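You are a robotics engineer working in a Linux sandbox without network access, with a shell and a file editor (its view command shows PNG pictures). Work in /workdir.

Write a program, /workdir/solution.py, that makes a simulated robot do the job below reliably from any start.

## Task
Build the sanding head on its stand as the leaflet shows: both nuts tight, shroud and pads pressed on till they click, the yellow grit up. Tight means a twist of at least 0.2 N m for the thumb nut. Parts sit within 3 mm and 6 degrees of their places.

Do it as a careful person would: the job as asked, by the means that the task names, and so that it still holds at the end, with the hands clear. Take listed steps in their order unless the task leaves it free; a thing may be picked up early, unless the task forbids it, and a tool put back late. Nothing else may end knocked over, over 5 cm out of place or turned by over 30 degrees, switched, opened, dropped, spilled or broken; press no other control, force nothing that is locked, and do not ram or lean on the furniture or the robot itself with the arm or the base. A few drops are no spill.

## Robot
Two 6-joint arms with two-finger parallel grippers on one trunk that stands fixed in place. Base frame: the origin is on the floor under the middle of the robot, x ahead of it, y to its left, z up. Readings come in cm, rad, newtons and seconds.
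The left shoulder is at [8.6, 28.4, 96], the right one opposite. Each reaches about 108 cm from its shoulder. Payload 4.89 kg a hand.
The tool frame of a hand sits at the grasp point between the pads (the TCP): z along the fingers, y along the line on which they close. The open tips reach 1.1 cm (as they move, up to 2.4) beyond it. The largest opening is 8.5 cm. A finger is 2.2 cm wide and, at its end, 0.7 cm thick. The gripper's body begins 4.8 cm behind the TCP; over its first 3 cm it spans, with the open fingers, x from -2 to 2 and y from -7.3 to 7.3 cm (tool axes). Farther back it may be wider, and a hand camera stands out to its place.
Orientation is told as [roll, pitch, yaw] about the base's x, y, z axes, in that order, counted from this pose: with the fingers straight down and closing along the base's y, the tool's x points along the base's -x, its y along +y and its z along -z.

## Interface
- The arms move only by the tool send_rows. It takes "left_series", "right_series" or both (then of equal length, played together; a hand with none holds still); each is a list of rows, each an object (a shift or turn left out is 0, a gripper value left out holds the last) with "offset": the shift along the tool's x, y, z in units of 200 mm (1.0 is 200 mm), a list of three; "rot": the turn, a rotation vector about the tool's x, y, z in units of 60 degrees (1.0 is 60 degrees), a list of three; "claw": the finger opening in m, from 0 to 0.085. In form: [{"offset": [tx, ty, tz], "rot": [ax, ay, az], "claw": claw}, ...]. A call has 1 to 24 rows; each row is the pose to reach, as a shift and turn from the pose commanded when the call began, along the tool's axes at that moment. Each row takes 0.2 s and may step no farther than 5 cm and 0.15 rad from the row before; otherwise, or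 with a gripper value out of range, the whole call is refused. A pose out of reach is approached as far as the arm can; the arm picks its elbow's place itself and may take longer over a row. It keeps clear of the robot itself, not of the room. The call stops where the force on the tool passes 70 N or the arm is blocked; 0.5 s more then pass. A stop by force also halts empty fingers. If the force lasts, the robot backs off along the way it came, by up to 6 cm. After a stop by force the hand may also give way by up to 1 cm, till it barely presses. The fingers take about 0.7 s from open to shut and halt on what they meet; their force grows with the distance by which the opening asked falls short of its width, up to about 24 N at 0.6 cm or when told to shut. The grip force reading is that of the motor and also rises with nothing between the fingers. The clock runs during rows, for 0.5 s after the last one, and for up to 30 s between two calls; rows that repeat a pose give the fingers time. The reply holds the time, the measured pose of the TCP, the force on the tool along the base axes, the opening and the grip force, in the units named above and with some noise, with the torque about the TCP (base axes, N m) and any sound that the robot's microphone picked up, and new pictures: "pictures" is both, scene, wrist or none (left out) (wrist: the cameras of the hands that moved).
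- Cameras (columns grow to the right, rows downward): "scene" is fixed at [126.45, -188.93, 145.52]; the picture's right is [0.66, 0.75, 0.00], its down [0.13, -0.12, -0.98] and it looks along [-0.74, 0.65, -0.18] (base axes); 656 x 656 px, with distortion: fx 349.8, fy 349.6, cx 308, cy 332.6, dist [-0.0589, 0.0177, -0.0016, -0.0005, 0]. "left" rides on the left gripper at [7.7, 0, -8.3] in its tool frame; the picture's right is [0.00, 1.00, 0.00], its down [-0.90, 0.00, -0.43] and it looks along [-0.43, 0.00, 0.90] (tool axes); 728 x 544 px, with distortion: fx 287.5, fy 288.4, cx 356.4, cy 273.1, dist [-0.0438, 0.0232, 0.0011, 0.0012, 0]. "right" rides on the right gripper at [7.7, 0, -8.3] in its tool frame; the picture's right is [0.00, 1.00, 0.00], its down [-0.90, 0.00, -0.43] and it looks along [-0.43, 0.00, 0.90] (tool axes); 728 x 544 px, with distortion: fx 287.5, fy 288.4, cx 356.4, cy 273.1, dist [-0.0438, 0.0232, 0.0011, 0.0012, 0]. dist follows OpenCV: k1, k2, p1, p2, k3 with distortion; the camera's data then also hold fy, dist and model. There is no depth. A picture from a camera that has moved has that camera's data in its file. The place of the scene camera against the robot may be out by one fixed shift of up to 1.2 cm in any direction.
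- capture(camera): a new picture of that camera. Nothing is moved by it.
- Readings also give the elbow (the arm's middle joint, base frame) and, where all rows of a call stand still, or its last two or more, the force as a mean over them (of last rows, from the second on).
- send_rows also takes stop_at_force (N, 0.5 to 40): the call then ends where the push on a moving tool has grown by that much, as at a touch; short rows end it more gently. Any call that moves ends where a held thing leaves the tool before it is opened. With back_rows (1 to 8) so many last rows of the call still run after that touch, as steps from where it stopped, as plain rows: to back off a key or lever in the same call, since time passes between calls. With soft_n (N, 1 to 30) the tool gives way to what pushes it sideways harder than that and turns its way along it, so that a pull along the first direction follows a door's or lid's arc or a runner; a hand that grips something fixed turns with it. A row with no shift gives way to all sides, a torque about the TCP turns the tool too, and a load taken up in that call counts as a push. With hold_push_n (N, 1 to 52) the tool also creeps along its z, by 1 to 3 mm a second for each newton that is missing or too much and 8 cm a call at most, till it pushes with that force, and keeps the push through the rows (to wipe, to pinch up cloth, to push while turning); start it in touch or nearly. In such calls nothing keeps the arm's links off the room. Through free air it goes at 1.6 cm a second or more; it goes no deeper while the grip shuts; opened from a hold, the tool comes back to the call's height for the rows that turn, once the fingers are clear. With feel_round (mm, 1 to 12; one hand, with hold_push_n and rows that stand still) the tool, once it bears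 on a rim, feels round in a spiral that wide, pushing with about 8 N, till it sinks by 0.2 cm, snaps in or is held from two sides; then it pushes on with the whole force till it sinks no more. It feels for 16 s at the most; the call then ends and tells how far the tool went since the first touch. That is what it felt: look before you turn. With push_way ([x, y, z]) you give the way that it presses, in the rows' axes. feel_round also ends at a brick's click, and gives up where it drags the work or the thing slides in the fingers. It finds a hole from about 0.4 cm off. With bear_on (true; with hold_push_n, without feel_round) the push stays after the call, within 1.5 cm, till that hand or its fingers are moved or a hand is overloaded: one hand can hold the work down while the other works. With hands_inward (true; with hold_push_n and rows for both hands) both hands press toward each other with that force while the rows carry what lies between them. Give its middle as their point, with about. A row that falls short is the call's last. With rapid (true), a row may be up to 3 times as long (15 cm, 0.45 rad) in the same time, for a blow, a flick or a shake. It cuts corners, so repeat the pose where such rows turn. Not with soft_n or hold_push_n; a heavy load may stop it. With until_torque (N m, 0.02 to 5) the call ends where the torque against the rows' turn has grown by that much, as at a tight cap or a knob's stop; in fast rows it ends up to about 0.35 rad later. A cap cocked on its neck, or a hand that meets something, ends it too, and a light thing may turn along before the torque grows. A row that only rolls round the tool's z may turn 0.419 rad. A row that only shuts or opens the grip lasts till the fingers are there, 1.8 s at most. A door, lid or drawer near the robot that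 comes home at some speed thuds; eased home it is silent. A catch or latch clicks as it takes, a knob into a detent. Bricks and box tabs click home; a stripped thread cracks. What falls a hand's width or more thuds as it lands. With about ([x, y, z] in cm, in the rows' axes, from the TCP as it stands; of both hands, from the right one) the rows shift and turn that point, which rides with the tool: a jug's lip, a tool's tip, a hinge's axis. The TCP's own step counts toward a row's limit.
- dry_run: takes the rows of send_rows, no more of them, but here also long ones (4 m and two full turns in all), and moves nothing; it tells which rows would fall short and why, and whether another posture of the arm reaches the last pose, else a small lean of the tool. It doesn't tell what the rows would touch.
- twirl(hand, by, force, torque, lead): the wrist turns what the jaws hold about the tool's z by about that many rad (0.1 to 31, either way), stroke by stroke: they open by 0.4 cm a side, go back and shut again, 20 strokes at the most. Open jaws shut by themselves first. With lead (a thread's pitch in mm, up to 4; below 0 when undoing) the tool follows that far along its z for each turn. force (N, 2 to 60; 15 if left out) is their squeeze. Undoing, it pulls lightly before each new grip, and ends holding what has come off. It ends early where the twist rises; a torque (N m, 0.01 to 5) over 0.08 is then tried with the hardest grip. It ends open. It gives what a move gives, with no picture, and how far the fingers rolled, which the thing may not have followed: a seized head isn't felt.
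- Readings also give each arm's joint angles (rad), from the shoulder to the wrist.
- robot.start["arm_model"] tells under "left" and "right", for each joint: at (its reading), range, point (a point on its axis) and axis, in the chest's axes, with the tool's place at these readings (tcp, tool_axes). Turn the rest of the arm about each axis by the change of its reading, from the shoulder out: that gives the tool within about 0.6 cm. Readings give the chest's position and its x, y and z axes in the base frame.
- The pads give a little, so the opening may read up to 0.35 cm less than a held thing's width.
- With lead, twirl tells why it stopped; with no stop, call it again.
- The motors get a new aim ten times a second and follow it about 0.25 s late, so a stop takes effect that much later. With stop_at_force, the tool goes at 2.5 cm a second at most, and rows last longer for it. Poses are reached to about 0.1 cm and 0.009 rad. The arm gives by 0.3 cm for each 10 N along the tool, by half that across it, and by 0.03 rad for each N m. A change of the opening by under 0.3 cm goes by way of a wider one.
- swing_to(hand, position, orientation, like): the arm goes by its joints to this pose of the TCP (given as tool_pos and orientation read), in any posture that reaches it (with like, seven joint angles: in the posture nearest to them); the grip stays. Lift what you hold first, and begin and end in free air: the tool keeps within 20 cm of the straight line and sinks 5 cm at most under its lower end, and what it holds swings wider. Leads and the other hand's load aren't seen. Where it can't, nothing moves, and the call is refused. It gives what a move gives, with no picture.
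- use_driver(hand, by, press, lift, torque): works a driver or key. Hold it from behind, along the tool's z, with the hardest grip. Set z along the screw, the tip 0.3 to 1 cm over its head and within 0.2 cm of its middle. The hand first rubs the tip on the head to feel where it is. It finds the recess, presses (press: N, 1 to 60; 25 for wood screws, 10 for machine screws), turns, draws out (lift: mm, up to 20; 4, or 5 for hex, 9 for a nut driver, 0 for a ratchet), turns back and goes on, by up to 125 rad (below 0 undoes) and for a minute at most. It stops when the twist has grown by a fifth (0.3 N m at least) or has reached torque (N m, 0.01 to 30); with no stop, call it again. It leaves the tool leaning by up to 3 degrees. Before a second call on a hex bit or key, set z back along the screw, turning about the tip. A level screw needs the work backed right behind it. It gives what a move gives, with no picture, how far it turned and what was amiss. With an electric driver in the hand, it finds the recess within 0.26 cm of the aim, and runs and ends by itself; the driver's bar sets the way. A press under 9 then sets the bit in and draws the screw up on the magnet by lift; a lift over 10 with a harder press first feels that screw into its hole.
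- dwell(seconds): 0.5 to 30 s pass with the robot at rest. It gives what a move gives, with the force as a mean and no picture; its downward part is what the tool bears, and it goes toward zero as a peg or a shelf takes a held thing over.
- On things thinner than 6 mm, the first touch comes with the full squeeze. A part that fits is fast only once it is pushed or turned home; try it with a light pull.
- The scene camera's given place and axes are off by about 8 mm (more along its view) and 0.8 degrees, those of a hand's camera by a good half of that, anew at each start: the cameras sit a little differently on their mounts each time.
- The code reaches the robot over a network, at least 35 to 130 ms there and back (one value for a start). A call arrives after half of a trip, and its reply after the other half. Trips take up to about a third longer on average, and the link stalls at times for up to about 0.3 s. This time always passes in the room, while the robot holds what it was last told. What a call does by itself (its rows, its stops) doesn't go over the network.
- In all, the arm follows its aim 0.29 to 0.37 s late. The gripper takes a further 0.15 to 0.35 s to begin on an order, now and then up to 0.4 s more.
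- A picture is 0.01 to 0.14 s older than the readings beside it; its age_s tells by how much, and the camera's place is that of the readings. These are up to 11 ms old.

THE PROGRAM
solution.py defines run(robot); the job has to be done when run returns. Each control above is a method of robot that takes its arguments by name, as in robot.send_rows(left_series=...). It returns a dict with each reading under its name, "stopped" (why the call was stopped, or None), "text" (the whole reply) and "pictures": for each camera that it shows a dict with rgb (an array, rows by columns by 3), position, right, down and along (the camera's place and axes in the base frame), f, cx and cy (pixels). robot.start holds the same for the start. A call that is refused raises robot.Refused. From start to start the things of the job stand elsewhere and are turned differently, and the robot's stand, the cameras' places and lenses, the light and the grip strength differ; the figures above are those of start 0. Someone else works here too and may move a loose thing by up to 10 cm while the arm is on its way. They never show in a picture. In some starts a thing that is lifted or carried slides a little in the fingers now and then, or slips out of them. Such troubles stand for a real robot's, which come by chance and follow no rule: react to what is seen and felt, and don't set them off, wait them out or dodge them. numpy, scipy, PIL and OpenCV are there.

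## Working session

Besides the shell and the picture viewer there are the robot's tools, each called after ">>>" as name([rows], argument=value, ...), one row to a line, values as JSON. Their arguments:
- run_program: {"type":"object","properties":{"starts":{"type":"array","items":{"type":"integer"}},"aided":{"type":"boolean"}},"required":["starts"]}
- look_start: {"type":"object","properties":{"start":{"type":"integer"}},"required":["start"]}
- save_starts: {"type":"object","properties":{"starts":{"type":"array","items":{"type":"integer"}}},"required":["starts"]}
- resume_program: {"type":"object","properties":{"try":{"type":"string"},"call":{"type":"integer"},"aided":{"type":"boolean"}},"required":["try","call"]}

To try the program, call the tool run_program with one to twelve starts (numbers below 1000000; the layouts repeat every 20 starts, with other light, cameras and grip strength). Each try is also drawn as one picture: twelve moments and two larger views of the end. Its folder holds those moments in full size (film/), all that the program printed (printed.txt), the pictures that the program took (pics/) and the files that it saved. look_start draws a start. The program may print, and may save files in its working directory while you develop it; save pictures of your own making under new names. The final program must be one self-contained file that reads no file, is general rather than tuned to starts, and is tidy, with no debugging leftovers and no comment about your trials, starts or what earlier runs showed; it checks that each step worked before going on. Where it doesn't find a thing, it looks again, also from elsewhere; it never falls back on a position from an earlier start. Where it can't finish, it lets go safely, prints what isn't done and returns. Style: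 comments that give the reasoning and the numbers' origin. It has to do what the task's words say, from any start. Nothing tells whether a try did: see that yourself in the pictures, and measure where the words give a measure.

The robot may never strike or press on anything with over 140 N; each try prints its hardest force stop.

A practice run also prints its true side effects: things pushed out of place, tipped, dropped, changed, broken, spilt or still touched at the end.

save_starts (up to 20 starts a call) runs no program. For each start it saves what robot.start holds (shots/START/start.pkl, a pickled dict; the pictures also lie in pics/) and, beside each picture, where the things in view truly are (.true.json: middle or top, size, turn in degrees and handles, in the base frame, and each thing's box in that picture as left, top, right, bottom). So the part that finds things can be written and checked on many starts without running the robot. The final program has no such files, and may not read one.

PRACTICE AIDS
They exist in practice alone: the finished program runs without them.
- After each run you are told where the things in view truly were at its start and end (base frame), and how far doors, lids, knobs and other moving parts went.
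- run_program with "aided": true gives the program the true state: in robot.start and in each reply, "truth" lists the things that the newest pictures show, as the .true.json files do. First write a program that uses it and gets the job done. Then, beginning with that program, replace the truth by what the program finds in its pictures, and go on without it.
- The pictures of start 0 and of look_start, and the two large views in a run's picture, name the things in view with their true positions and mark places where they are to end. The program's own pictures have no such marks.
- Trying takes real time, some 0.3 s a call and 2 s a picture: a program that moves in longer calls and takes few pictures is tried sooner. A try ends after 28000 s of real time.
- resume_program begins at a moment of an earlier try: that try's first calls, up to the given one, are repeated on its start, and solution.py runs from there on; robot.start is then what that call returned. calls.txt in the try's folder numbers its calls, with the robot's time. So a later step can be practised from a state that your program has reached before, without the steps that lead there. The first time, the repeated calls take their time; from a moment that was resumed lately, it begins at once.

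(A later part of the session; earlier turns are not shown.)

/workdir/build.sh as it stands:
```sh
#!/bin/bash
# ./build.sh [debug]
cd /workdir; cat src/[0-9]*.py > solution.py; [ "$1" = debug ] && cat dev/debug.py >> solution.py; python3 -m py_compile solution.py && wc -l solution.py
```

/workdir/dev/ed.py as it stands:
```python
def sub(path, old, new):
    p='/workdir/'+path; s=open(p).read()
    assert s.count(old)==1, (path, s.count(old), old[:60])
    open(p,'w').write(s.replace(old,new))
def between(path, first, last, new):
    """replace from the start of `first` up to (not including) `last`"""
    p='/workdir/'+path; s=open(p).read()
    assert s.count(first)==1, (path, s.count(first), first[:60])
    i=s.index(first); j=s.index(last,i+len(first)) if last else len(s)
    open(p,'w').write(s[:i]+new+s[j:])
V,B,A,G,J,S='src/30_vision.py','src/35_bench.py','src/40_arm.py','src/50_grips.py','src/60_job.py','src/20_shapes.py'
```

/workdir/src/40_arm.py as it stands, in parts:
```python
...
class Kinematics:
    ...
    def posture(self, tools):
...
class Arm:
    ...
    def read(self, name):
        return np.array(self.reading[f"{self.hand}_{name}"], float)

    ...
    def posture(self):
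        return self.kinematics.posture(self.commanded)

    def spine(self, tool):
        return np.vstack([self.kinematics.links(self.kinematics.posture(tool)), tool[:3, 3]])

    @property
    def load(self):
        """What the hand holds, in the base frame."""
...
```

```bash
cd /workdir && sed -n 1,330p src/60_job.py
```

```text
# ----------------------------------------------------------------------------------------------
# The job
# ----------------------------------------------------------------------------------------------

# The leaflet's steps. `place` is the part's seat on its support. `entry` is how far above that it
# meets the pins, studs or spindle that it has to fit, and `rest` how high it stays when merely laid
# on. `push` (N) is what its support bears: the bare plate tips under about 3 N on a stud's end, and
# under 8 N with the motor on it. `finish` is what makes the part fast.
Step = collections.namedtuple("Step", "shape support place entry rest push finish")
STEPS = (Step(PLATE, STAND, (0, 0, 4.0), 1.0, 0, 8, None),
         *(Step(BUFFER, PLATE, (x, 0, 1.2), 4.5, 0, 2.5, None) for x in (STUD, -STUD)),
         Step(MOTOR, PLATE, (0, 0, 1.6), 2.3, 0, 4, None),
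         *(Step(NUT, PLATE, (x, 0, 4.2), 1.5, 0.7, 4, "tighten") for x in (STUD, -STUD)),
         Step(FAN, MOTOR, (0, 0, 7.8), 2.05, 0, 4, None),
         Step(SHROUD, MOTOR, (0, 0, 7.0), 0.8, 0.2, 6, "press"),
         Step(BACKING, MOTOR, (0, 0, 9.8), 1.0, 0.1, 6, "press"),
         Step(ABRASIVE, BACKING, (0, 0, 1.5), 0.1, 0, 3, "press"))

FIRM = 4  # with this many steps done, the motor's weight keeps the head on the stand
THREAD_PITCH = 0.125
TWIST = np.pi / 4  # how far the hand swings to either side when it turns a nut
TIGHT = 0.2  # N m, as asked
TORQUE_NOISE = 0.02
# Where a part may have to go, from where it was seen to belong. With the holes' play and the ends'
# chamfers, it goes on from within about 0.09 cm.
OFFSETS = np.array([(x, y, 0) for x in range(-20, 21) for y in range(-20, 21)]) * 0.02
CAPTURE = 0.09
# The calibrating views of the stand, in its axes: distance, the hand's heading, and its tilt (degrees).
STAND_VIEWS = ((24, 25, (22, 0, 0)), (24, 25, (0, 25, 0)), (20, 90, (0, 0, 0)), (24, 155, (0, -25, 0)), (24, 155, (22, 0, 0)))


class Stuck(Exception):
    """A step has failed too often."""


class Job:
    def __init__(self, robot):
        self.robot, self.sounds = robot, []
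        self.arms = [Arm(robot, hand, self.sounds) for hand in HANDS]
        self.overviews = [View(arm.camera, robot.start["pictures"][arm.hand], arm.opening) for arm in self.arms]
        self.lookouts = [(arm, other, (x, y * side, 116)) for x, y in ((52, 22), (35, 35), (68, 22))
                         for arm, other, side in ((*self.arms, 1), (*self.arms[::-1], -1))]
        self.bench = self.planner = None
        self.floor = 12.5  # how high over the bench unknown things may reach: the motor on the board
        self.focus = None  # where the trouble was, till it has been looked into
        self.searched = np.zeros(3)  # the place that was last searched closely
        self.shunned = []  # grips that have failed, and pushes that have been tried
        self.done = 0  # how many of the steps
        self.troubles = 0

    @property
    def arm(self):
        return self.planner.active

    # -- Moving and looking ------------------------------------------------------------------------

    def go(self, arm, goal, opening=None):
        if arm is not self.arm:
            self.go(self.arm, self.arm.home)
            self.planner.active = arm
        arm.travel(goal, self.planner.room(arm, floor=self.floor), opening)

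    def look_at(self, target, distance, eyes=(), arm=None, near=None):
        """A picture of the target from another side than those of `eyes`."""
        options = [(cost + 1.5 * (candidate is not (arm or self.arm)), candidate, tool)
                   for candidate in ([self.arm] if self.arm.held else self.arms) for cost, tool in
                   self.planner.vantage(candidate, target, distance, candidate.commanded if near is None else near, eyes)[:4]]
        for _, candidate, tool in sorted(options, key=lambda option: option[0]):
            try:
                self.go(candidate, tool)
                return candidate.look()
            except NoPath:
                continue
        raise Trouble("no hand can get a view of the place")

    def locate_stand(self):
        """Find the stand in the first pictures. If it isn't there, or on a second try, add views from higher up."""
        for arm in self.arms:
            arm.camera.correction = np.zeros(6)
        stand = None if self.bench else find_stand(self.overviews)
        while not stand:
            if not self.lookouts:
                raise Stuck("the stand isn't to be seen")
            arm, other, place = self.lookouts.pop(0)
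            # Nothing is known of the bench yet, so the hand stays as high as it is.
            arm.travel(pose(FINGERS_DOWN, place), Room(arm.measured[2, 3] - 5, (), other.spine(other.commanded)))
            self.overviews.append(arm.look())
            stand = find_stand(self.overviews)
        self.bench = Bench(stand)
        self.bench.leaflet = Thing(LEAFLET_ANYWHERE, stand.at @ shift(0, 16, -BOARD_THICKNESS) @ LEAFLET_LEAN)
        self.planner = Planner(self.bench, self.arms)

    def survey(self):
        """Look over the bench with both hands, calibrate their cameras on the stand, and find the parts."""
        self.locate_stand()
        far, close = list(self.overviews), []
        frame, cameras = self.bench.stand.at, [arm.camera for arm in self.arms]
        for arm, side in zip(self.arms[::-1], (1, -1)):
            plan = [(far, (side * u, -3, 0), 37, 90, (12, 0, 0)) for u in (27, 8)]
            for views, target, distance, yaw, tilt in plan + [(close, (0, 0, 3), *view) for view in STAND_VIEWS[::-side]]:
                rotation = frame[:3, :3] @ turn(np.radians(tilt)) @ turn(UP * np.radians(yaw)) @ FINGERS_DOWN
                tool = arm.aimed(rotation, carry(frame, target), distance)
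                if arm.kinematics.reaches(arm.kinematics.posture(tool)):
                    with contextlib.suppress(NoPath):
                        self.go(arm, tool)
                        views.append(arm.look())
        # The mounts' errors shift the stand by up to 20 pixels in the close views, so the far ones go first.
        upright, views = (3, 3, 3, 1e-4, 1e-4, 0.5), far + close
        stand, = adjust([self.bench.stand], far, upright, COARSE, cameras=cameras)
        stand, = adjust([stand], views, upright, (14, 12, 10, 8, 6, 5, 4, 3, 3, 2, 2, 2), cameras=cameras)
        if agreement(stand, close) < LIKELY:
            raise Trouble("the views of the stand don't agree")
        shunned, self.bench = self.bench.leaflet, Bench(stand)
        self.planner.bench = self.bench
        self.bench.leaflet = self.bench.locate_leaflet(views) or shunned
        self.bench.take_stock(views)
        # The parts lie all over the pictures, and so pin down how the cameras are turned.
        parts = [part for part in self.bench.loose if part.quality > SURE]
        fits = adjust([stand, *parts], views, [upright] + [(1, 1, 1, 0.02, 0.02, 0.1)] * len(parts), (4, 3, 2, 2),
                      [self.bench.leaflet], cameras=cameras)
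        for thing, fit in zip([stand, *parts], fits):
            thing.at = fit.at
        self.bench.board.at, self.bench.height = stand.at, stand.at[2, 3] - BOARD_THICKNESS
        if self.bench.missing():
            self.take_stock()
        self.floor = 2.5  # the low parts, should one have been moved

    def take_stock(self, near=None, doubted=None):
        """Look afresh for what is missing: about the place `near`, then all over the bench, then more closely.

        The part `doubted` is searched for anew; till then the hands keep clear of where it was.
        """
        board, views = self.bench.board.at, []
        self.searched = self.searched if near is None else near
        rounds = [[(carry(board, (u, 0, 0)), 35) for u in (-28, -10, 10, 28)],
                  [(carry(board, (u, v * np.sign(u + 1), 0)), 27) for u in (-30, -15, 0, 15, 30) for v in (-12, 12)]]
        for spots in ([[(near, 25)] * 3] if near is not None else []) + rounds:
            for spot, distance in spots:
                with contextlib.suppress(Trouble):
                    eyes = [view.at[:3, 3] for view in views] if spots[0][0] is near else []
                    views.append(self.look_at(spot, distance, eyes))
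            if doubted in self.bench.loose:
                self.bench.loose.remove(doubted)
            if views:
                self.bench.take_stock(views)
            if not self.bench.missing():
                return

    def find_head(self):
        """Look for the head from two sides, well above it.

        While it is still light, a knock may have thrown its parts off the stand.
        """
        bench, views = self.bench, [self.look_at(self.bench.stand.middle, 30)]
        views.append(self.look_at(bench.stand.middle, 30, [views[0].at[:3, 3]]))
        held = [Thing(self.arm.held.shape, view.tool @ self.arm.held.at) for view in views if self.arm.held]
        found = bench.measure_head(views, held) or bench.find_head(views, held)
        if self.done < FIRM and not held:
            bench.review_head(views)
            self.done = min(self.done, len(bench.fitted))
            found = bench.measure_head(views) or bench.find_head(views)
        if not found:
            raise Trouble("the stand and its parts aren't to be seen")

    # -- Taking and setting down -------------------------------------------------------------------

    def take(self, part, straight, places):
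        """Look at the part closely, grip it and lift it. Tells whether there was a grip to be had."""
        shape, self.focus = part.shape, part.middle
        views, back = [], shift(0, 0, -standoff(shape))
        for _ in range(6):
            choice = self.planner.best_grip(part, straight, places, self.shunned)
            if choice is None:
                return False
            arm, (tool, width, _) = choice
            distance, angle = gap_between(arm.commanded, tool @ back)
            if len(views) > 1 and arm is self.arm and distance < 1.2 and angle < 0.3:
                break
            if views:
                self.shunned.append(tool)
                self.go(arm, tool @ back, width + JAW_PLAY)
                self.shunned.pop()
                if len(views) > 2:  # the part's pose is settled, and only the choice of grip has wavered
                    break
                views.append(arm.look())
            else:
                eye = carry(tool @ back, arm.camera.mount[:3, 3])
                views.append(self.look_at(part.middle, 17 + shape.reach / 2, [eye], arm, tool))
            if not self.bench.confirm(part, views):
                self.bench.loose.remove(part)
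                raise Trouble(f"the {shape.name} isn't where it was")
        self.shunned.append(tool)
        # A part that has been moved by 10 cm from this near may now be in the fingers' way.
        neighbours = [other for other in self.bench.loose if other.distance(part.middle[None])[0] < 17]
        for gone in self.bench.strike_off(neighbours, views, 0.08):
            raise Trouble(f"the {gone.shape.name} isn't where it was")
        self.close_in(tool, shape, width)
        arm.set_opening(0)
        if not arm.grips(width):
            opening = arm.opening
            self.let_go(shape, width)
            raise Trouble(f"the fingers shut to {opening:.1f} cm, not on the {shape.name}")
        self.bench.loose.remove(part)
        arm.held = Held(shape, inverse(arm.measured) @ part.at, width)
        arm.held.at[1, 3] -= (inverse(arm.measured) @ tool)[1, 3]  # the pads have centred it
        if straight:
            self.see_hold(arm.look(), False)
        self.lift()
        self.shunned.pop()
        return True

    def close_in(self, tool, shape, width):
        """From the standoff, slide the open fingers over the part, in stages that let the arm's aim settle."""
        self.arm.line(tool @ shift(0, 0, -standoff(shape)), opening=width + JAW_PLAY)
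        for back, pace in ((1.5, 0.5), (0.5, 0.3), (0, 0.2)):
            stopped = self.arm.line(tool @ shift(0, 0, -back), pace, stop_at_force=4)
            if stopped and gap_between(self.arm.measured, tool)[0] > 0.3:
                self.arm.line(tool @ shift(0, 0, -standoff(shape)), 1.0)
                raise Trouble(f"a finger met something by the {shape.name}")

    def check_grip(self):
        if not self.arm.grips(self.arm.held.width):
            raise Trouble(f"the {self.arm.held.shape.name} has slipped")

    def see_hold(self, view, carried):
        """Find how the part sits in the fingers.

        One picture tells its distance only by its size, and poorly. So its depth between the
        fingers is kept as it was gripped, unless the picture shows that it has slid.
        """
        held, axes = self.arm.held, view.tool[:3, :3]
        spinning = 0.27 if held.shape is FAN else 0.1 if held.shape is MOTOR else 0
        guess = Thing(held.shape, view.tool @ held.at)
        fit = recognise(guess, [view], [], (0.4, 0.15, 0, 0, 0.05, spinning), (0.3, 0.1, 1e-3, 0.01, 0.02, 0.02), axes)
        if carried and (np.linalg.norm(fit.middle - guess.middle) > 0.1 or fit.quality < 0.8 * held.quality):
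            slid = best_of(recognise(Thing(held.shape, moved(guess.at, axes[:, 2] * depth)), [view], [],
                                     (1, 0.15, 0.7, 0, 0.4, spinning), (0.5, 0.1, 0.5, 0.01, 0.2, 0.02), axes)
                           for depth in np.arange(0, slide_room(held.shape), 0.75))
            fit = slid if slid.quality > 0.95 * fit.quality else fit
        if fit.quality < max(0.2, 0.5 * held.quality * carried):
            raise Trouble(f"the {held.shape.name} can't be made out in the fingers")
        held.at, held.quality = inverse(view.tool) @ fit.at, fit.quality
        if tip_reach(held.width) - carry(held.at, UP * HANDLING[held.shape].thickness)[2] < 0.4 * slide_room(held.shape):
            raise Trouble(f"the {held.shape.name} has slid too far down in the fingers")

    def lift(self):
        """Draw the hand up, or back along its fingers, till what it holds is off whatever it sat on."""
        arm, room = self.arm, self.planner.room(self.arm)
        steps, body = np.arange(1, 19) / 2, arm.body()
        paths = [np.array([moved(arm.commanded, way * step) for step in steps]) for way in (UP, -arm.commanded[:3, 2])]
        path = max(paths, key=lambda tools: np.minimum(room.body_clearance(tools, body), 0.3).sum())
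        free = (room.body_clearance(path, carry(arm.held.at, arm.held.shape.skin)) > 1.2) & (steps >= 3)
        goal = arm.kinematics.tool_pose(arm.raised(arm.kinematics.posture(path[free.argmax() if free.any() else -1]), 0))
        stopped = arm.line(goal, 0.5, stop_at_force=14)  # well over the heaviest part's 5.3 N
        self.check_grip()
        if stopped:
            raise Trouble(f"the {arm.held.shape.name} is caught")

    def let_go(self, shape, width):
        self.arm.held = None
        self.arm.set_opening(width + JAW_PLAY)
        self.arm.line(self.arm.commanded @ shift(0, 0, -standoff(shape)), 1.5)

    def set_down(self, hanging=0.0):
        """Put the held part on a free place of the board, and look how it has come to rest.

        It may hang lower than is known, by `hanging`.
        """
        arm, held = self.arm, self.arm.held
        cost, tool = self.planner.best_place(arm, held, self.planner.rests(arm.load))
        if cost == np.inf:
            raise Trouble(f"there is no room to set the {held.shape.name} down")
        self.go(arm, moved(tool, UP * (3 + hanging)))
        self.check_grip()
        for height, pace in ((0.8 + hanging, 0.4), (-1, 0.1)):
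            if arm.line(moved(tool, UP * height), pace, stop_at_force=4):
                break
        part = Thing(held.shape, tool @ held.at)
        self.let_go(held.shape, held.width)
        self.focus = part.middle
        self.bench.loose.append(part)
        if abs(part.at[2, 2]) < 0.99 or not self.bench.confirm(part, [self.look_at(part.middle, 20)]):
            self.take_stock(self.focus, part)

    def lower(self):
        """The last resort: lower the held part where it is till it touches something, and let go."""
        arm = self.arm
        arm.line(moved(arm.commanded, UP * (self.bench.height - arm.commanded[2, 3])), 0.3, stop_at_force=4)
        self.let_go(arm.held.shape, arm.held.width)

    def shove(self, part):
        """Push the part a few cm with the shut fingers."""
        choice = self.planner.best_shove(part, self.shunned)
        if choice is None:
            raise Trouble(f"no hand can get at the {part.shape.name}")
        arm, start, end = choice
        self.shunned.append(start)
        self.go(arm, start @ shift(0, 0, -4), 0)
        if not arm.line(start, 0.25, stop_at_force=4):
            arm.line(end, 0.25, stop_at_force=8)  # the stand takes some 30 N to move
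        way = (arm.commanded - start)[:3, 3] * (1, 1, 0)
        arm.line(moved(arm.commanded, -0.5 * unit(way)))
        arm.line(arm.commanded @ shift(0, 0, -4), 1.0)
        part.at = moved(part.at, way - 0.6 * unit(way))

    def stage(self, part):
        """Get the part to where it is better to get at, and upright if that can be done."""
        if self.take(part, False, self.planner.rests(part)):
            self.set_down()
            return
        if np.linalg.norm(part.middle - self.searched) < 3:  # else its pose may just have been misread
            self.shove(part)
        self.take_stock(part.middle, part)

    def draw_near(self):
        """See to the parts that need a slanting hand, while the head isn't yet in the forearm's way."""
        for part in list(self.bench.loose):
            tools = [grip.tool @ shift(0, 0, -standoff(part.shape)) for grip in straight_grips(part)]
            if part in self.bench.loose and not any(arm.kinematics.reaches(arm.kinematics.posture(tool))
                                                    for arm in self.arms for tool in tools):
                self.stage(part)

    # -- Fitting -----------------------------------------------------------------------------------

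    def seat(self, step):
        support, = (thing for thing in self.bench.head if thing.shape is step.support)
        return support.at @ shift(*step.place)
```

```bash
cd /workdir && sed -n 330,620p src/60_job.py; cat dev/t_short.py; cat dev/t_mc.py
```

```text
    def hover(self, step):
        """How far above its seat the part is clear of all that it has to go over."""
        seat = self.seat(step)[:3, 3]
        points = np.vstack([carry(thing.at, thing.shape.skin) for thing in self.bench.head]) - seat
        return points[np.hypot(*points[:, :2].T) < step.shape.reach + 1, 2].max() + 1.3

    def seats(self, step):
        """The poses in which the part is on its seat, in the planner's form."""
        def places(held):
            seat = moved(self.seat(step), UP * step.rest)
            yaws = np.arange(24) * np.pi / 12 if step.shape.round else (0, np.pi)
            tools = np.array([seat @ spin(yaw) for yaw in yaws]) @ inverse(held.at)
            # The camera should look past the motor at a nut's stud, not through it.
            eyes = (tools @ shift(8, 0, 0))[:, :2, 3] - self.bench.stand.at[:2, 3]
            costs = 0.2 * np.maximum(14 - np.linalg.norm(eyes, axis=1), 0) * (step.shape is NUT)
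            return tools, costs, self.hover(step) + 1
        return places

    def sits(self, step, part, rest, play=0.28):
        """Whether the part is on its seat, at most `rest` above it and `play` beside it."""
        seat = self.seat(step)
        aside, above = np.linalg.norm((part.at - seat)[:2, 3]), (part.at - seat)[2, 3]
        askew = 0 if part.shape.round else abs(np.sin(heading(part.at) - heading(seat)))
        return aside < play and -0.25 < above < rest + 0.22 and max(askew, lean(part.at)) < 0.07

    def fetch(self, step):
        """Take the step's part in a straight grip. Returns it instead where it has fallen onto its seat."""
        for _ in range(7):
            if not any(part.shape is step.shape for part in self.bench.loose):
                self.take_stock()
            parts = [part for part in self.bench.loose if part.shape is step.shape]
            if not parts:
                raise Trouble(f"no {step.shape.name} is to be found")
            parts.sort(key=lambda part: lean(part.at) + 0.01 * np.linalg.norm(part.middle - self.seat(step)[:3, 3]))
            for part in parts:
                if self.sits(step, part, step.rest):
                    self.bench.loose.remove(part)
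                    return part
            if any(self.take(part, True, self.seats(step)) for part in parts):
                return None
            self.stage(parts[0])
        raise Trouble(f"the {step.shape.name} can't be gripped straight")

    def fit(self, step):
        """Put the step's part on its seat, let go, and see that it sits there."""
        part = self.fetch(step)
        if part is None:
            self.sounds.clear()
            self.insert(step, self.line_up(step))
            part = self.arm.load
            self.let_go(step.shape, self.arm.held.width)
        seat = self.seat(step)
        part.at = moved(seat @ spin(heading(part.at) - heading(seat)), UP * step.rest)
        self.inspect(step, part, step.rest)
        self.bench.fitted.append(part)

    def line_up(self, step):
        """Bring the part over its seat, and measure both in one picture. Returns the tool's pose for the seat."""
        arm = self.arm
        for looks in range(4):
            cost, tool = self.planner.best_place(arm, arm.held, self.seats(step))
            if cost == np.inf:
                raise Trouble(f"the {step.shape.name} can't be fitted as it is held")
            above = moved(tool, UP * (self.hover(step) - step.rest))
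            distance, angle = gap_between(arm.commanded, above)
            if looks and distance < 0.6 and angle < 0.08:
                return moved(tool, -UP * step.rest)
            # Till a picture has shown how the part hangs now, it is given room to have slid.
            self.go(arm, moved(above, UP * max(slide_room(step.shape) - 1.3, 0) * (looks == 0)))
            self.focus = self.seat(step)[:3, 3]
            self.check_grip()
            view = arm.look()
            self.see_hold(view, True)
            if not self.bench.measure_head([view], [Thing(step.shape, view.tool @ arm.held.at)]):
                self.find_head()
        raise Trouble(f"the {step.shape.name} keeps shifting in the fingers")

    def insert(self, step, tool):
        """Lower the part lightly. Where it meets a rim or a shoulder, lift it and try the next likeliest spot."""
        arm, aim, ledge = self.arm, tool, np.inf

        def height():
            return arm.measured[2, 3] - tool[2, 3]

        def nearness(spot, radius):
            return np.exp(-0.5 * (np.linalg.norm(OFFSETS - spot, axis=1) / radius) ** 2)

        # Short rows at the entry, since a stop takes effect 0.3 s late.
        stages = ((step.entry + 0.9, 0.35), (step.entry + 0.25, 0.2), (step.entry - 0.55, 0.07), (step.rest - 0.05, 0.12))
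        chances = nearness(0, 0.08) + 0.1 * nearness(0, 0.2)
        for _ in range(24):
            arm.line(moved(aim, UP * height()), bound=height() < step.entry)
            blocked = any(arm.line(moved(aim, UP * level), pace, bound=level < step.entry, stop_at_force=step.push)
                          for level, pace in stages if step.rest - 0.1 < level < height() - 0.1)
            self.check_grip()
            if not blocked or height() < step.rest + 0.3:
                return
            spot = (arm.measured - tool)[:3, 3] * (1, 1, 0)
            if height() < min(ledge - 0.1, step.entry - 0.1):  # it has gone further than before, so this is near the mark
                chances = nearness(spot, CAPTURE)
            ledge = min(ledge, height())
            chances *= 1 - 0.85 * nearness(spot, 0.7 * CAPTURE)
            aim = moved(tool, OFFSETS[chances.argmax()])
            arm.line(moved(arm.commanded, UP * 0.6), bound=True)
        if ledge > step.entry - 0.5:  # one that is well on may yet slide home when it is let go
            arm.line(moved(tool, UP * self.hover(step)), 1.0)
            raise Trouble(f"the {step.shape.name} doesn't go on")

    def inspect(self, step, part, rest):
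        """See from two sides that the part is on its seat, at most `rest` above it, and measure the head anew."""
        self.focus = part.middle
        views = [self.arm.look()]
        views.append(self.look_at(part.middle, 15 + part.shape.reach, [views[0].at[:3, 3]]))
        self.bench.measure_head(views, [] if part in self.bench.fitted else [part])
        others = self.bench.things(but=part)
        fit = recognise(part, views, others, (0.2, 0.2, 0.7, 0, 0, 0.27 * (part.shape is FAN)), (0.2, 0.2, 1, 1e-4, 1e-4, 0.05))
        above = (fit.at - self.seat(step))[2, 3]
        # A part that was seen on its seat before now hides it, so that the seat's place is less sure than its own.
        if fit.quality > LIKELY and self.sits(step, fit, rest, 0.6 if part in self.bench.fitted else 0.28):
            part.at = moved(fit.at, UP * (min(max(above, 0), rest) - above))
            return
        if part in self.bench.fitted:
            if fit.quality > LIKELY:
                raise Trouble(f"the {part.shape.name} isn't home, and stands {above:.2f} cm high")
            self.bench.fitted.remove(part)
        fit = recognise(part, views, others)
        if fit.quality > LIKELY:
            self.bench.loose.append(fit)
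        raise Trouble(f"the {part.shape.name} isn't on its seat")

    def come_over(self, part, tool_at, opening, twists=(0,)):
        """Bring a hand over the fitted part, its pads closing across the head, and check the head's place from there.

        `tool_at` is the height of the TCP over the part's foot. Returns the tool's pose for that.
        """
        def tools():
            return np.array([pose(self.bench.stand.at[:3, :3] @ turn(UP * yaw) @ FINGERS_DOWN, part.at[:3, 3] + UP * tool_at)
                             for yaw in (0, np.pi)])

        for _ in range(2):
            cost, arm, i = min(((cost + 0.8 * (arm is not self.arm), arm, i) for arm in self.arms for i, cost in enumerate(
                self.planner.appraise(arm, tools(), HANDLING[part.shape].width, part, standoff(part.shape), twists))), key=lambda o: o[0])
            if cost == np.inf:
                raise Trouble(f"no hand can get at the {part.shape.name}")
            self.go(arm, moved(tools()[i], UP * standoff(part.shape)), opening)
            if self.bench.measure_head([arm.look()]):
                return tools()[i]
            self.find_head()
        raise Trouble("the head isn't where it was")

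    def tighten(self, step):
        """Run the nut down in quarter turns till it is tight.

        The plate merely lies on the stand, so the hand corrects its place only while it is open.
        """
        nut, width, tips = self.bench.fitted[-1], HANDLING[NUT].width, HANDLING[NUT].tips
        tool = self.come_over(nut, tips + tip_reach(width), width + JAW_PLAY, (0, -TWIST, TWIST))
        self.close_in(tool, NUT, width)
        arm, lowest = self.arm, tool[2, 3] - (nut.at - self.seat(step))[2, 3]
        advance, torques = THREAD_PITCH * TWIST / np.pi, []
        for _ in range(40):  # the thread takes about 23 strokes
            angle = turn_vector(inverse(tool) @ arm.commanded)[2]
            back = [tool @ spin(turned) for turned in np.linspace(angle, -TWIST, 6)]
            arm.send([arm.commanded] + back + back[-1:], width + 0.8)
            start = arm.commanded
            rows = [start @ shift(0, 0, advance * part) @ spin(2 * TWIST * part) for part in np.linspace(0, 1, 9)]
            seated = arm.send(rows, 0, bound=True, until_torque=TIGHT)
            if not arm.grips(width):
                break
            if seated:
                torques.append(self.twist_up())
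                # The pads slip at 0.3 to 0.4 N m on the nut's flats, but at little over 0.2 on its corners.
                if max(torques) > TIGHT + 4 * TORQUE_NOISE or sum(torque > TIGHT + TORQUE_NOISE for torque in torques) > 2:
                    self.let_go(NUT, width)
                    self.inspect(step, nut, 0)
                    print(f"nut twisted to {max(torques):.2f} N m")
                    return
            tool[:2, 3] += 0.005 * np.clip(arm.read("force")[:2], -4, 4)  # towards the stud's axis
            tool[2, 3] = max(tool[2, 3] - advance, lowest)
        self.let_go(NUT, width)
        self.inspect(step, nut, step.rest)
        raise Trouble("the nut doesn't get tight")

    def twist_up(self):
        """Turn on in steps of a degree till the nut is well tight or the pads slip. Returns the torque read at rest."""
        arm, torques = self.arm, []
        narrowest = arm.opening
        while len(torques) < 10 and arm.opening < narrowest + 0.07:
            arm.send([arm.commanded @ spin(0.02)] * 2, bound=True)
            torques.append(arm.read("wrist_torque")[2])
            narrowest = min(narrowest, arm.opening)
            if torques[-1] > TIGHT + 5 * TORQUE_NOISE or len(torques) > 4 and max(torques) < 0.12:
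                break
        return max(torques)

    def clicked(self):
        heard = " ".join(self.sounds)
        return heard.rfind("snap") > heard.rfind("pop")

    def press(self, step):
        """Push the part home with the fingertips, harder each time, till it clicks."""
        part = self.bench.fitted[-1]
        if not self.clicked():
            opening = 5.0 if part.shape is SHROUD else 2.0  # on the shroud's rim, or near a pad's middle
            tool, arm = self.come_over(part, part.shape.height + tip_reach(opening), opening), self.arm
            for force in (12, 20, 30):
                arm.line(moved(tool, UP * 0.4), 0.5)
                arm.line(moved(tool, -UP * 1.6), 0.08, stop_at_force=force)
                if self.clicked():
                    break
            arm.line(moved(tool, UP * 6), 1.0)
            if not self.clicked():
                raise Trouble(f"the {part.shape.name} doesn't click")
            self.inspect(step, part, 0)
        part.at[2, 3] = self.seat(step)[2, 3]

    # -- Seeing it through -------------------------------------------------------------------------

    def recover(self):
        """Get the hand free and empty, and look afresh where the trouble was."""
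        arm = self.arm
        if arm.held:
            arm.rest()
        if arm.held and arm.opening < 0.3:
            self.focus = np.r_[arm.measured[:2, 3], self.bench.height]
            arm.held = None
        if arm.held:
            if not arm.grips(arm.held.width):  # the fingers have caught it again by a narrower place
                arm.held.width = arm.opening + 0.15
            self.lift()
            self.set_down(standoff(arm.held.shape) - 1.5)
        if 0 < len(self.bench.fitted) < FIRM:
            self.find_head()
        if self.bench.missing():
            self.take_stock(self.focus)

    def persist(self, action, remedy):
        """Try an action up to ten times, unless the whole job has gone wrong too often."""
        for attempt in range(10):
            try:
                if attempt:
                    remedy()
                return action()
            # The last two are what a fit ends in when a picture has led it far astray.
            except (Trouble, self.robot.Refused, ValueError, IndexError) as trouble:
                print(f"trouble: {trouble}")
                self.troubles += 1
            if self.troubles > 50:
                break
        raise Stuck("it has gone wrong too often")

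    def next_step(self):
        step = STEPS[self.done]
        if len(self.bench.fitted) == self.done:
            self.fit(step)
        if step.finish:
            getattr(self, step.finish)(step)
        self.done += 1
        print("done:", describe(step))

    def build(self):
        self.persist(self.survey, self.withdraw)
        with contextlib.suppress(Stuck):
            self.persist(self.draw_near, self.recover)
        while self.done < len(STEPS):
            self.persist(self.next_step, self.recover)

    def withdraw(self):
        """Put down what is still held, and take the hands away."""
        for action in (self.set_down, self.lower) if self.planner else ():
            with contextlib.suppress(Trouble, self.robot.Refused):
                if self.arm.held:
                    action()
        with contextlib.suppress(Trouble, self.robot.Refused):
            if self.planner:
                self.go(self.arm, self.arm.home)


def describe(step):
    return f"fit {'and ' + step.finish + ' ' if step.finish else ''}the {step.shape.name}"


def run(robot):
    job = Job(robot)
    try:
        job.build()
    except Stuck as reason:
        print(f"Giving up: {reason}. Not done: {', '.join(map(describe, STEPS[job.done:]))}.")
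    finally:
        job.withdraw()
exec(open('/workdir/dev/t_why.py').read().split("if __name__")[0])
job, tr = job_at('021_start137', 18)
v = replay('021_start137', 17)[0]
arm = job.arms[1]; job.planner.active = arm; arm.commanded = v.tool
part, = [p for p in job.bench.loose if p.shape is MOTOR]
a, g = job.planner.best_grip(part, False, job.planner.rests(part))
goal = g.tool @ shift(0, 0, -standoff(MOTOR)); K = arm.kinematics
print(a.hand, goal, arm.posture, K.posture(goal), K.links(K.posture(goal)).round(0))
exec(open('/workdir/dev/t_why.py').read().split("if __name__")[0])
rng = np.random.default_rng(int(sys.argv[1])); out = collections.Counter()
runs = ['015_start5', '015_start7', '015_start8', '015_start11', '015_start13', '014_start0']
def states(run):
    seen = {}
    for f in sorted(glob.glob(f'/workdir/runs/{run}/v*.pkl'))[14::3]:
        d = load(f); k = sum(h for _, _, h in d['state']) - 1
        if not d['held'] and len(d['state']) == 12: seen.setdefault(k, int(f[-7:-4]))
    return seen
ST = {r: states(r) for r in runs}
for trial in range(int(sys.argv[2])):
    run = runs[rng.integers(len(runs))]; k = rng.choice([k for k in ST[run] if k < 10]); job, _ = job_at(run, ST[run][k]); B = job.bench; step = STEPS[k]; sh = step.shape
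    p = [q for q in B.loose if q.shape is sh][0]; others = B.things(but=p)
    while True:
        near = rng.random() < 0.6
        u, v = rng.normal(0, (11, 8)) if near else (rng.uniform(-38, 38), rng.uniform(-20, 24))
        way = rng.choice([0, np.pi / 2, np.pi] if sh.round else [0, np.pi / 2] if sh is MOTOR else [0, 0, np.pi] if sh is not PLATE else [0, 2.05])
        R = turn(UP * rng.uniform(0, 7)) @ turn([way, 0, 0]); pts = (sh.skin - sh.middle) @ R.T; c = carry(B.board.at, [u, v, 0])
        level = 1.15 if abs(u) < 8 and abs(v) < 4.5 else 0 if abs(u) < 28.5 and abs(v) < 12.5 else -1.2
        c[2] += level - pts[:, 2].min(); p.at = pose(R, c - R @ sh.middle)
        if Room(things=[B.board, *others]).distance(carry(p.at, sh.skin)).min() > -0.01: break
    straight = job.planner.best_grip(p, True, job.seats(step))
    s = 'straight' if straight else tell(job, p)[0]; key = s.split()[0] if s[0] in 'sN' else 'staged'; out[key] += 1
    log = ''
    if key == 'NONE':
        shun = []
        for n in range(5):
            t = time.time(); r = job.planner.best_shove(p, shun)
            if not r: log += ' noshove %.0fs' % (time.time() - t); out['stuck'] += 1; break
            arm, a, b = r; w = (b - a)[:3, 3]; p.at = moved(p.at, w - 0.6 * unit(w)); shun.append(a)
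            q = carry(p.at, sh.skin); lv = max(l for l, th in ((1.15, Shape('x', [('wood', [slab(17, 10, -9, 30)])])), (0, Shape('x', [('wood', [slab(58, 26, -9, 30)])])), (-1.2, None)) if th is None or Thing(th, B.board.at).distance(q).min() < 0)
            p.at = moved(p.at, UP * (B.board.at[2, 3] + lv - q[:, 2].min()))
            log += ' shove(l%.0f %.0fs)->%.0f,%.0f' % (180 - np.degrees(lean(a)), time.time() - t, *carry(inverse(B.board.at), p.middle)[:2])
            if job.planner.best_grip(p, True, job.seats(step)) or tell(job, p)[1]: log += ' OK'; break
        else: out['stuck'] += 1
    if key == 'NONE': print(run[-7:], k, sh.name, 'way %.0f' % np.degrees(way), 'uv %.0f %.0f' % (u, v), 'lev', level, 'xy', c[:2].round(0), 'yaw %.0f' % np.degrees(heading(inverse(B.board.at) @ p.at)), log, flush=True)
print(out)
```

```bash
cd /workdir && python3 - <<'E'
exec(open('dev/ed.py').read())
sub(A, '''    def spine(self, tool):
        return np.vstack([self.kinematics.links(self.kinematics.posture(tool)), tool[:3, 3]])
''', '''    def spine(self, tool):
        """Points along the whole arm, from the shoulder to the TCP."""
        links = self.kinematics.links(self.kinematics.posture(tool))
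        return np.vstack([np.linspace(self.kinematics.base, links[0], 4, endpoint=False), links, tool[:3, 3]])
''')
E
./build.sh debug && python3 dev/t_short.py && time python3 dev/t_mc.py 1 60; cat dev/debug.py; head -5 runs/021_start137/calls.txt
```

```text
2237 solution.py
right [[ 0.396 -0.85   0.348 37.234]
 [-0.787 -0.509 -0.349 24.735]
 [ 0.474 -0.136 -0.87  84.366]
 [ 0.     0.     0.     1.   ]] [ 0.905 74.901 18.696 -0.296  0.035  0.671] [ 1.105 67.573 11.197 -0.177 -0.486  0.927] [[ 20. -13. 124.]
 [ 22. -10. 122.]
 [ 24.  -6. 120.]
 [ 26.  -3. 118.]
 [ 28.   1. 116.]
 [ 29.   4. 115.]
 [ 31.   8. 113.]
 [ 33.  11. 111.]
 [ 35.  15. 109.]
 [ 36.  18. 107.]
 [ 39.  17. 107.]
 [ 35.  19. 107.]
 [ 32.  21. 107.]
 [ 28.  23. 107.]
 [ 24.  24. 107.]
 [ 24.  23. 108.]
 [ 25.  26. 107.]
 [ 27.  30. 106.]
 [ 29.  33. 105.]
 [ 28.  34. 107.]
 [ 29.  33. 104.]
 [ 30.  32. 101.]
 [ 32.  30.  98.]]
_start8 2 rubber buffer way 90 uv 2 4 lev 1.15 xy [67.  0.] yaw 30  shove(l52 2s)->2,9 OK
_start8 5 thumb nut way 180 uv -5 2 lev 1.15 xy [60.  3.] yaw -108  noshove 21s
start13 4 thumb nut way 0 uv 30 23 lev -1.2 xy [107.   1.] yaw 146  noshove 8s
_start5 9 abrasive pad way 0 uv -6 2 lev 1.15 xy [64. 22.] yaw 75  shove(l34 8s)->-9,-1 OK
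Counter({'staged': 33, 'straight': 23, 'NONE': 4, 'stuck': 2})


# ---- development hooks (never in the final file) ----
import pickle, time, traceback, builtins
np.set_printoptions(precision=2, suppress=True, linewidth=200)
_LOG = open('log.txt', 'w'); _S = dict(job=None, n=0, truth=[], t0=time.time())
def log(*a):
    job = _S['job']; t = max(arm.reading['clock'] for arm in job.arms) if job else 0
    builtins.print('%6.1f %4.0f' % (t, time.process_time()), *a, file=_LOG, flush=True)
def print(*a):
    import sys
    if isinstance(sys.exc_info()[1], (ValueError, IndexError)): log(traceback.format_exc()); builtins.print('BUG!')
    log('>>', *a)
    if not str(a[0]).startswith('done'): builtins.print('%.0f' % max(arm.reading['clock'] for arm in _S['job'].arms), *a)
def _err(thing):
    ts = [t for t in _S['truth'] if t['name'] == thing.shape.name.replace('stand', 'wrist stand')]
    if not ts: return ''
    mid = thing.middle
    t = min(ts, key=lambda t: np.linalg.norm(mid - t['centre']))
    return 'ERR %s tilt %.1f/%s yaw %.1f/%s' % (mid - t['centre'], np.degrees(lean(thing.at)), t['tilt'], np.degrees(heading(thing.at)), t['yaw'])
def _wrap(cls, name, after=None, before=None):
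    f = getattr(cls, name)
    def g(self, *a, **k):
        if before: before(self, *a, **k)
        r = f(self, *a, **k)
        if after: after(self, r, *a, **k)
        return r
    setattr(cls, name, g)
def _look(self):
    r = self.robot.capture(camera=self.hand); _S['truth'] = r.get('truth') or []
    v = View(self.camera, r['pictures'][self.hand], self.opening); _S['n'] += 1; v.n = _S['n']
    pic = dict(r['pictures'][self.hand]); pic['rgb'] = cv2.imencode('.png', pic['rgb'])[1]
    job = _S['job']; b = job.bench
    state = [(t.shape.name, t.at.copy(), t in b.head) for t in b.things()] if b else []
    pickle.dump(dict(pic=pic, hand=self.hand, gap=self.opening, truth=_S['truth'], cor=self.camera.correction.copy(), mount=self.camera.mount, hues=list(self.camera.wood_hues), state=state, held=self.held and (self.held.shape.name, self.held.at.copy())), open('v%03d.pkl' % v.n, 'wb'))
    return v
Arm.look = _look
def _sent(self, r, tools, openings=None, **o):
    _S['calls'] = _S.get('calls', 0) + 1
    if _S.get('ins') or r or self.reading.get('heard') or 'until_torque' in o or (o.get('bound') and len(tools) == 2 and len(o) == 1):
        log('    ', self.hand[0], len(tools), list(o.values()), 'err', (self.measured - tools[-1])[:3, 3], 'z %.2f' % self.measured[2, 3], 'F', self.read('force'), 'T', self.read('wrist_torque'), 'gap', self.opening, (r or '')[:90].replace('stopped in row', 'STOP').replace('the force on the tool changed by as much as was asked', 'force').replace('the torque grew by the amount asked', 'torque').split(';')[0], self.reading.get('heard') or '')
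_wrap(Arm, 'send', _sent)
_wrap(Job, '__init__', lambda s, r, *a: _S.update(job=s))
_wrap(Job, 'survey', lambda s, r: [log('stand', _err(s.bench.stand), [a.camera.correction for a in s.arms])] + [log('  ', p.shape.name, '%.2f' % p.quality, carry(inverse(s.bench.board.at), p.middle), '%.0f' % np.degrees(lean(p.at))) for p in s.bench.loose])
_wrap(Bench, 'confirm', lambda s, r, p, v: log('  confirm', p.shape.name, r, '%.2f' % p.quality, [getattr(x, 'n', 0) for x in v], _err(p)))
_wrap(Bench, 'take_stock', lambda s, r, v: log('  stock', len(v), 'missing', [m.name for m in s.missing()], [(p.shape.name[-5:], '%.2f' % p.quality, _err(p)[4:]) for p in s.loose if p not in _S['before'] and _S['n'] > 14]), lambda s, v: _S.update(before=list(s.loose)))
_wrap(Bench, 'measure_head', lambda s, r, v, *a, **k: log('  head', r, [getattr(x, 'n', 0) for x in v], ' | '.join(t.shape.name[-5:] + ' ' + _err(t)[4:].split(' tilt')[0] for t in s.head if t.shape in (STAND, PLATE, MOTOR, BACKING))))
_wrap(Planner, 'best_grip', lambda s, r, p, st, *a: log('  grip', p.shape.name, 'straight' if st else 'pitched', r and (r[0].hand, 'w %.1f lean %.0f yaw %.0f' % (r[1].width, 180 - np.degrees(lean(r[1].tool)), np.degrees(heading(r[1].tool))))))
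def _hold(s, r, view, carried):
    h = s.arm.held; T = Thing(h.shape, view.tool @ h.at)
    free, = adjust([T], [view], (0.5, 0.1, 0.5, 0.01, 0.2, 0.02), (3, 2, 2, 2), axes=view.tool[:3, :3])
    log('  hold', view.n, h.shape.name, carried, 'q %.2f' % h.quality, 'mid', h.middle, 'axis', h.at[:2, 2] * 57.3, 'free', carry(inverse(view.tool), free.middle) - h.middle, (view.tool[:3, :3].T @ free.at[:3, 2])[:2] * 57.3, _err(T))
_wrap(Job, 'see_hold', _hold)
_wrap(Bench, 'review_head', lambda s, r, v: log('  review', len(s.fitted)))
_wrap(Job, 'inspect', lambda s, r, step, p, rest: log('  inspected', p.shape.name, (p.at - s.seat(step))[:3, 3], _err(p)))
_wrap(Job, 'insert', lambda s, r, step, tool: log('  inserted', step.shape.name, s.arm.hand, 'intool', (inverse(tool) @ s.arm.measured)[:3, 3], 'instand', s.bench.stand.at[:3, :3].T @ (s.arm.measured - tool)[:3, 3]))
for _n in ('find_head', 'take', 'insert', 'set_down', 'recover', 'tighten', 'press', 'line_up', 'lift', 'take_stock', 'shove'):
    _wrap(Job, _n, before=lambda s, *a, _n=_n, **k: log(_n))
_wrap(Job, 'insert', lambda s, r, *a: _S.update(ins=0), lambda s, *a: _S.update(ins=1))
_wrap(Job, 'recover', before=lambda s, *a: _S.update(ins=0))
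_run = run
def run(robot):
    try: _run(robot)
    except Exception: log(traceback.format_exc()); raise
    job = _S['job']; builtins.print('END', 'undone', 10 - job.done, 'clock %.0f cpu %.0f calls %d pics %d' % (max(arm.reading['clock'] for arm in job.arms), time.process_time(), _S['calls'], _S['n']))
1 4.4 s send_rows
2 6.8 s send_rows
3 6.8 s capture
4 8.8 s send_rows
5 8.8 s capture
real	1m47.960s
user	2m6.412s
sys	0m0.427s
```

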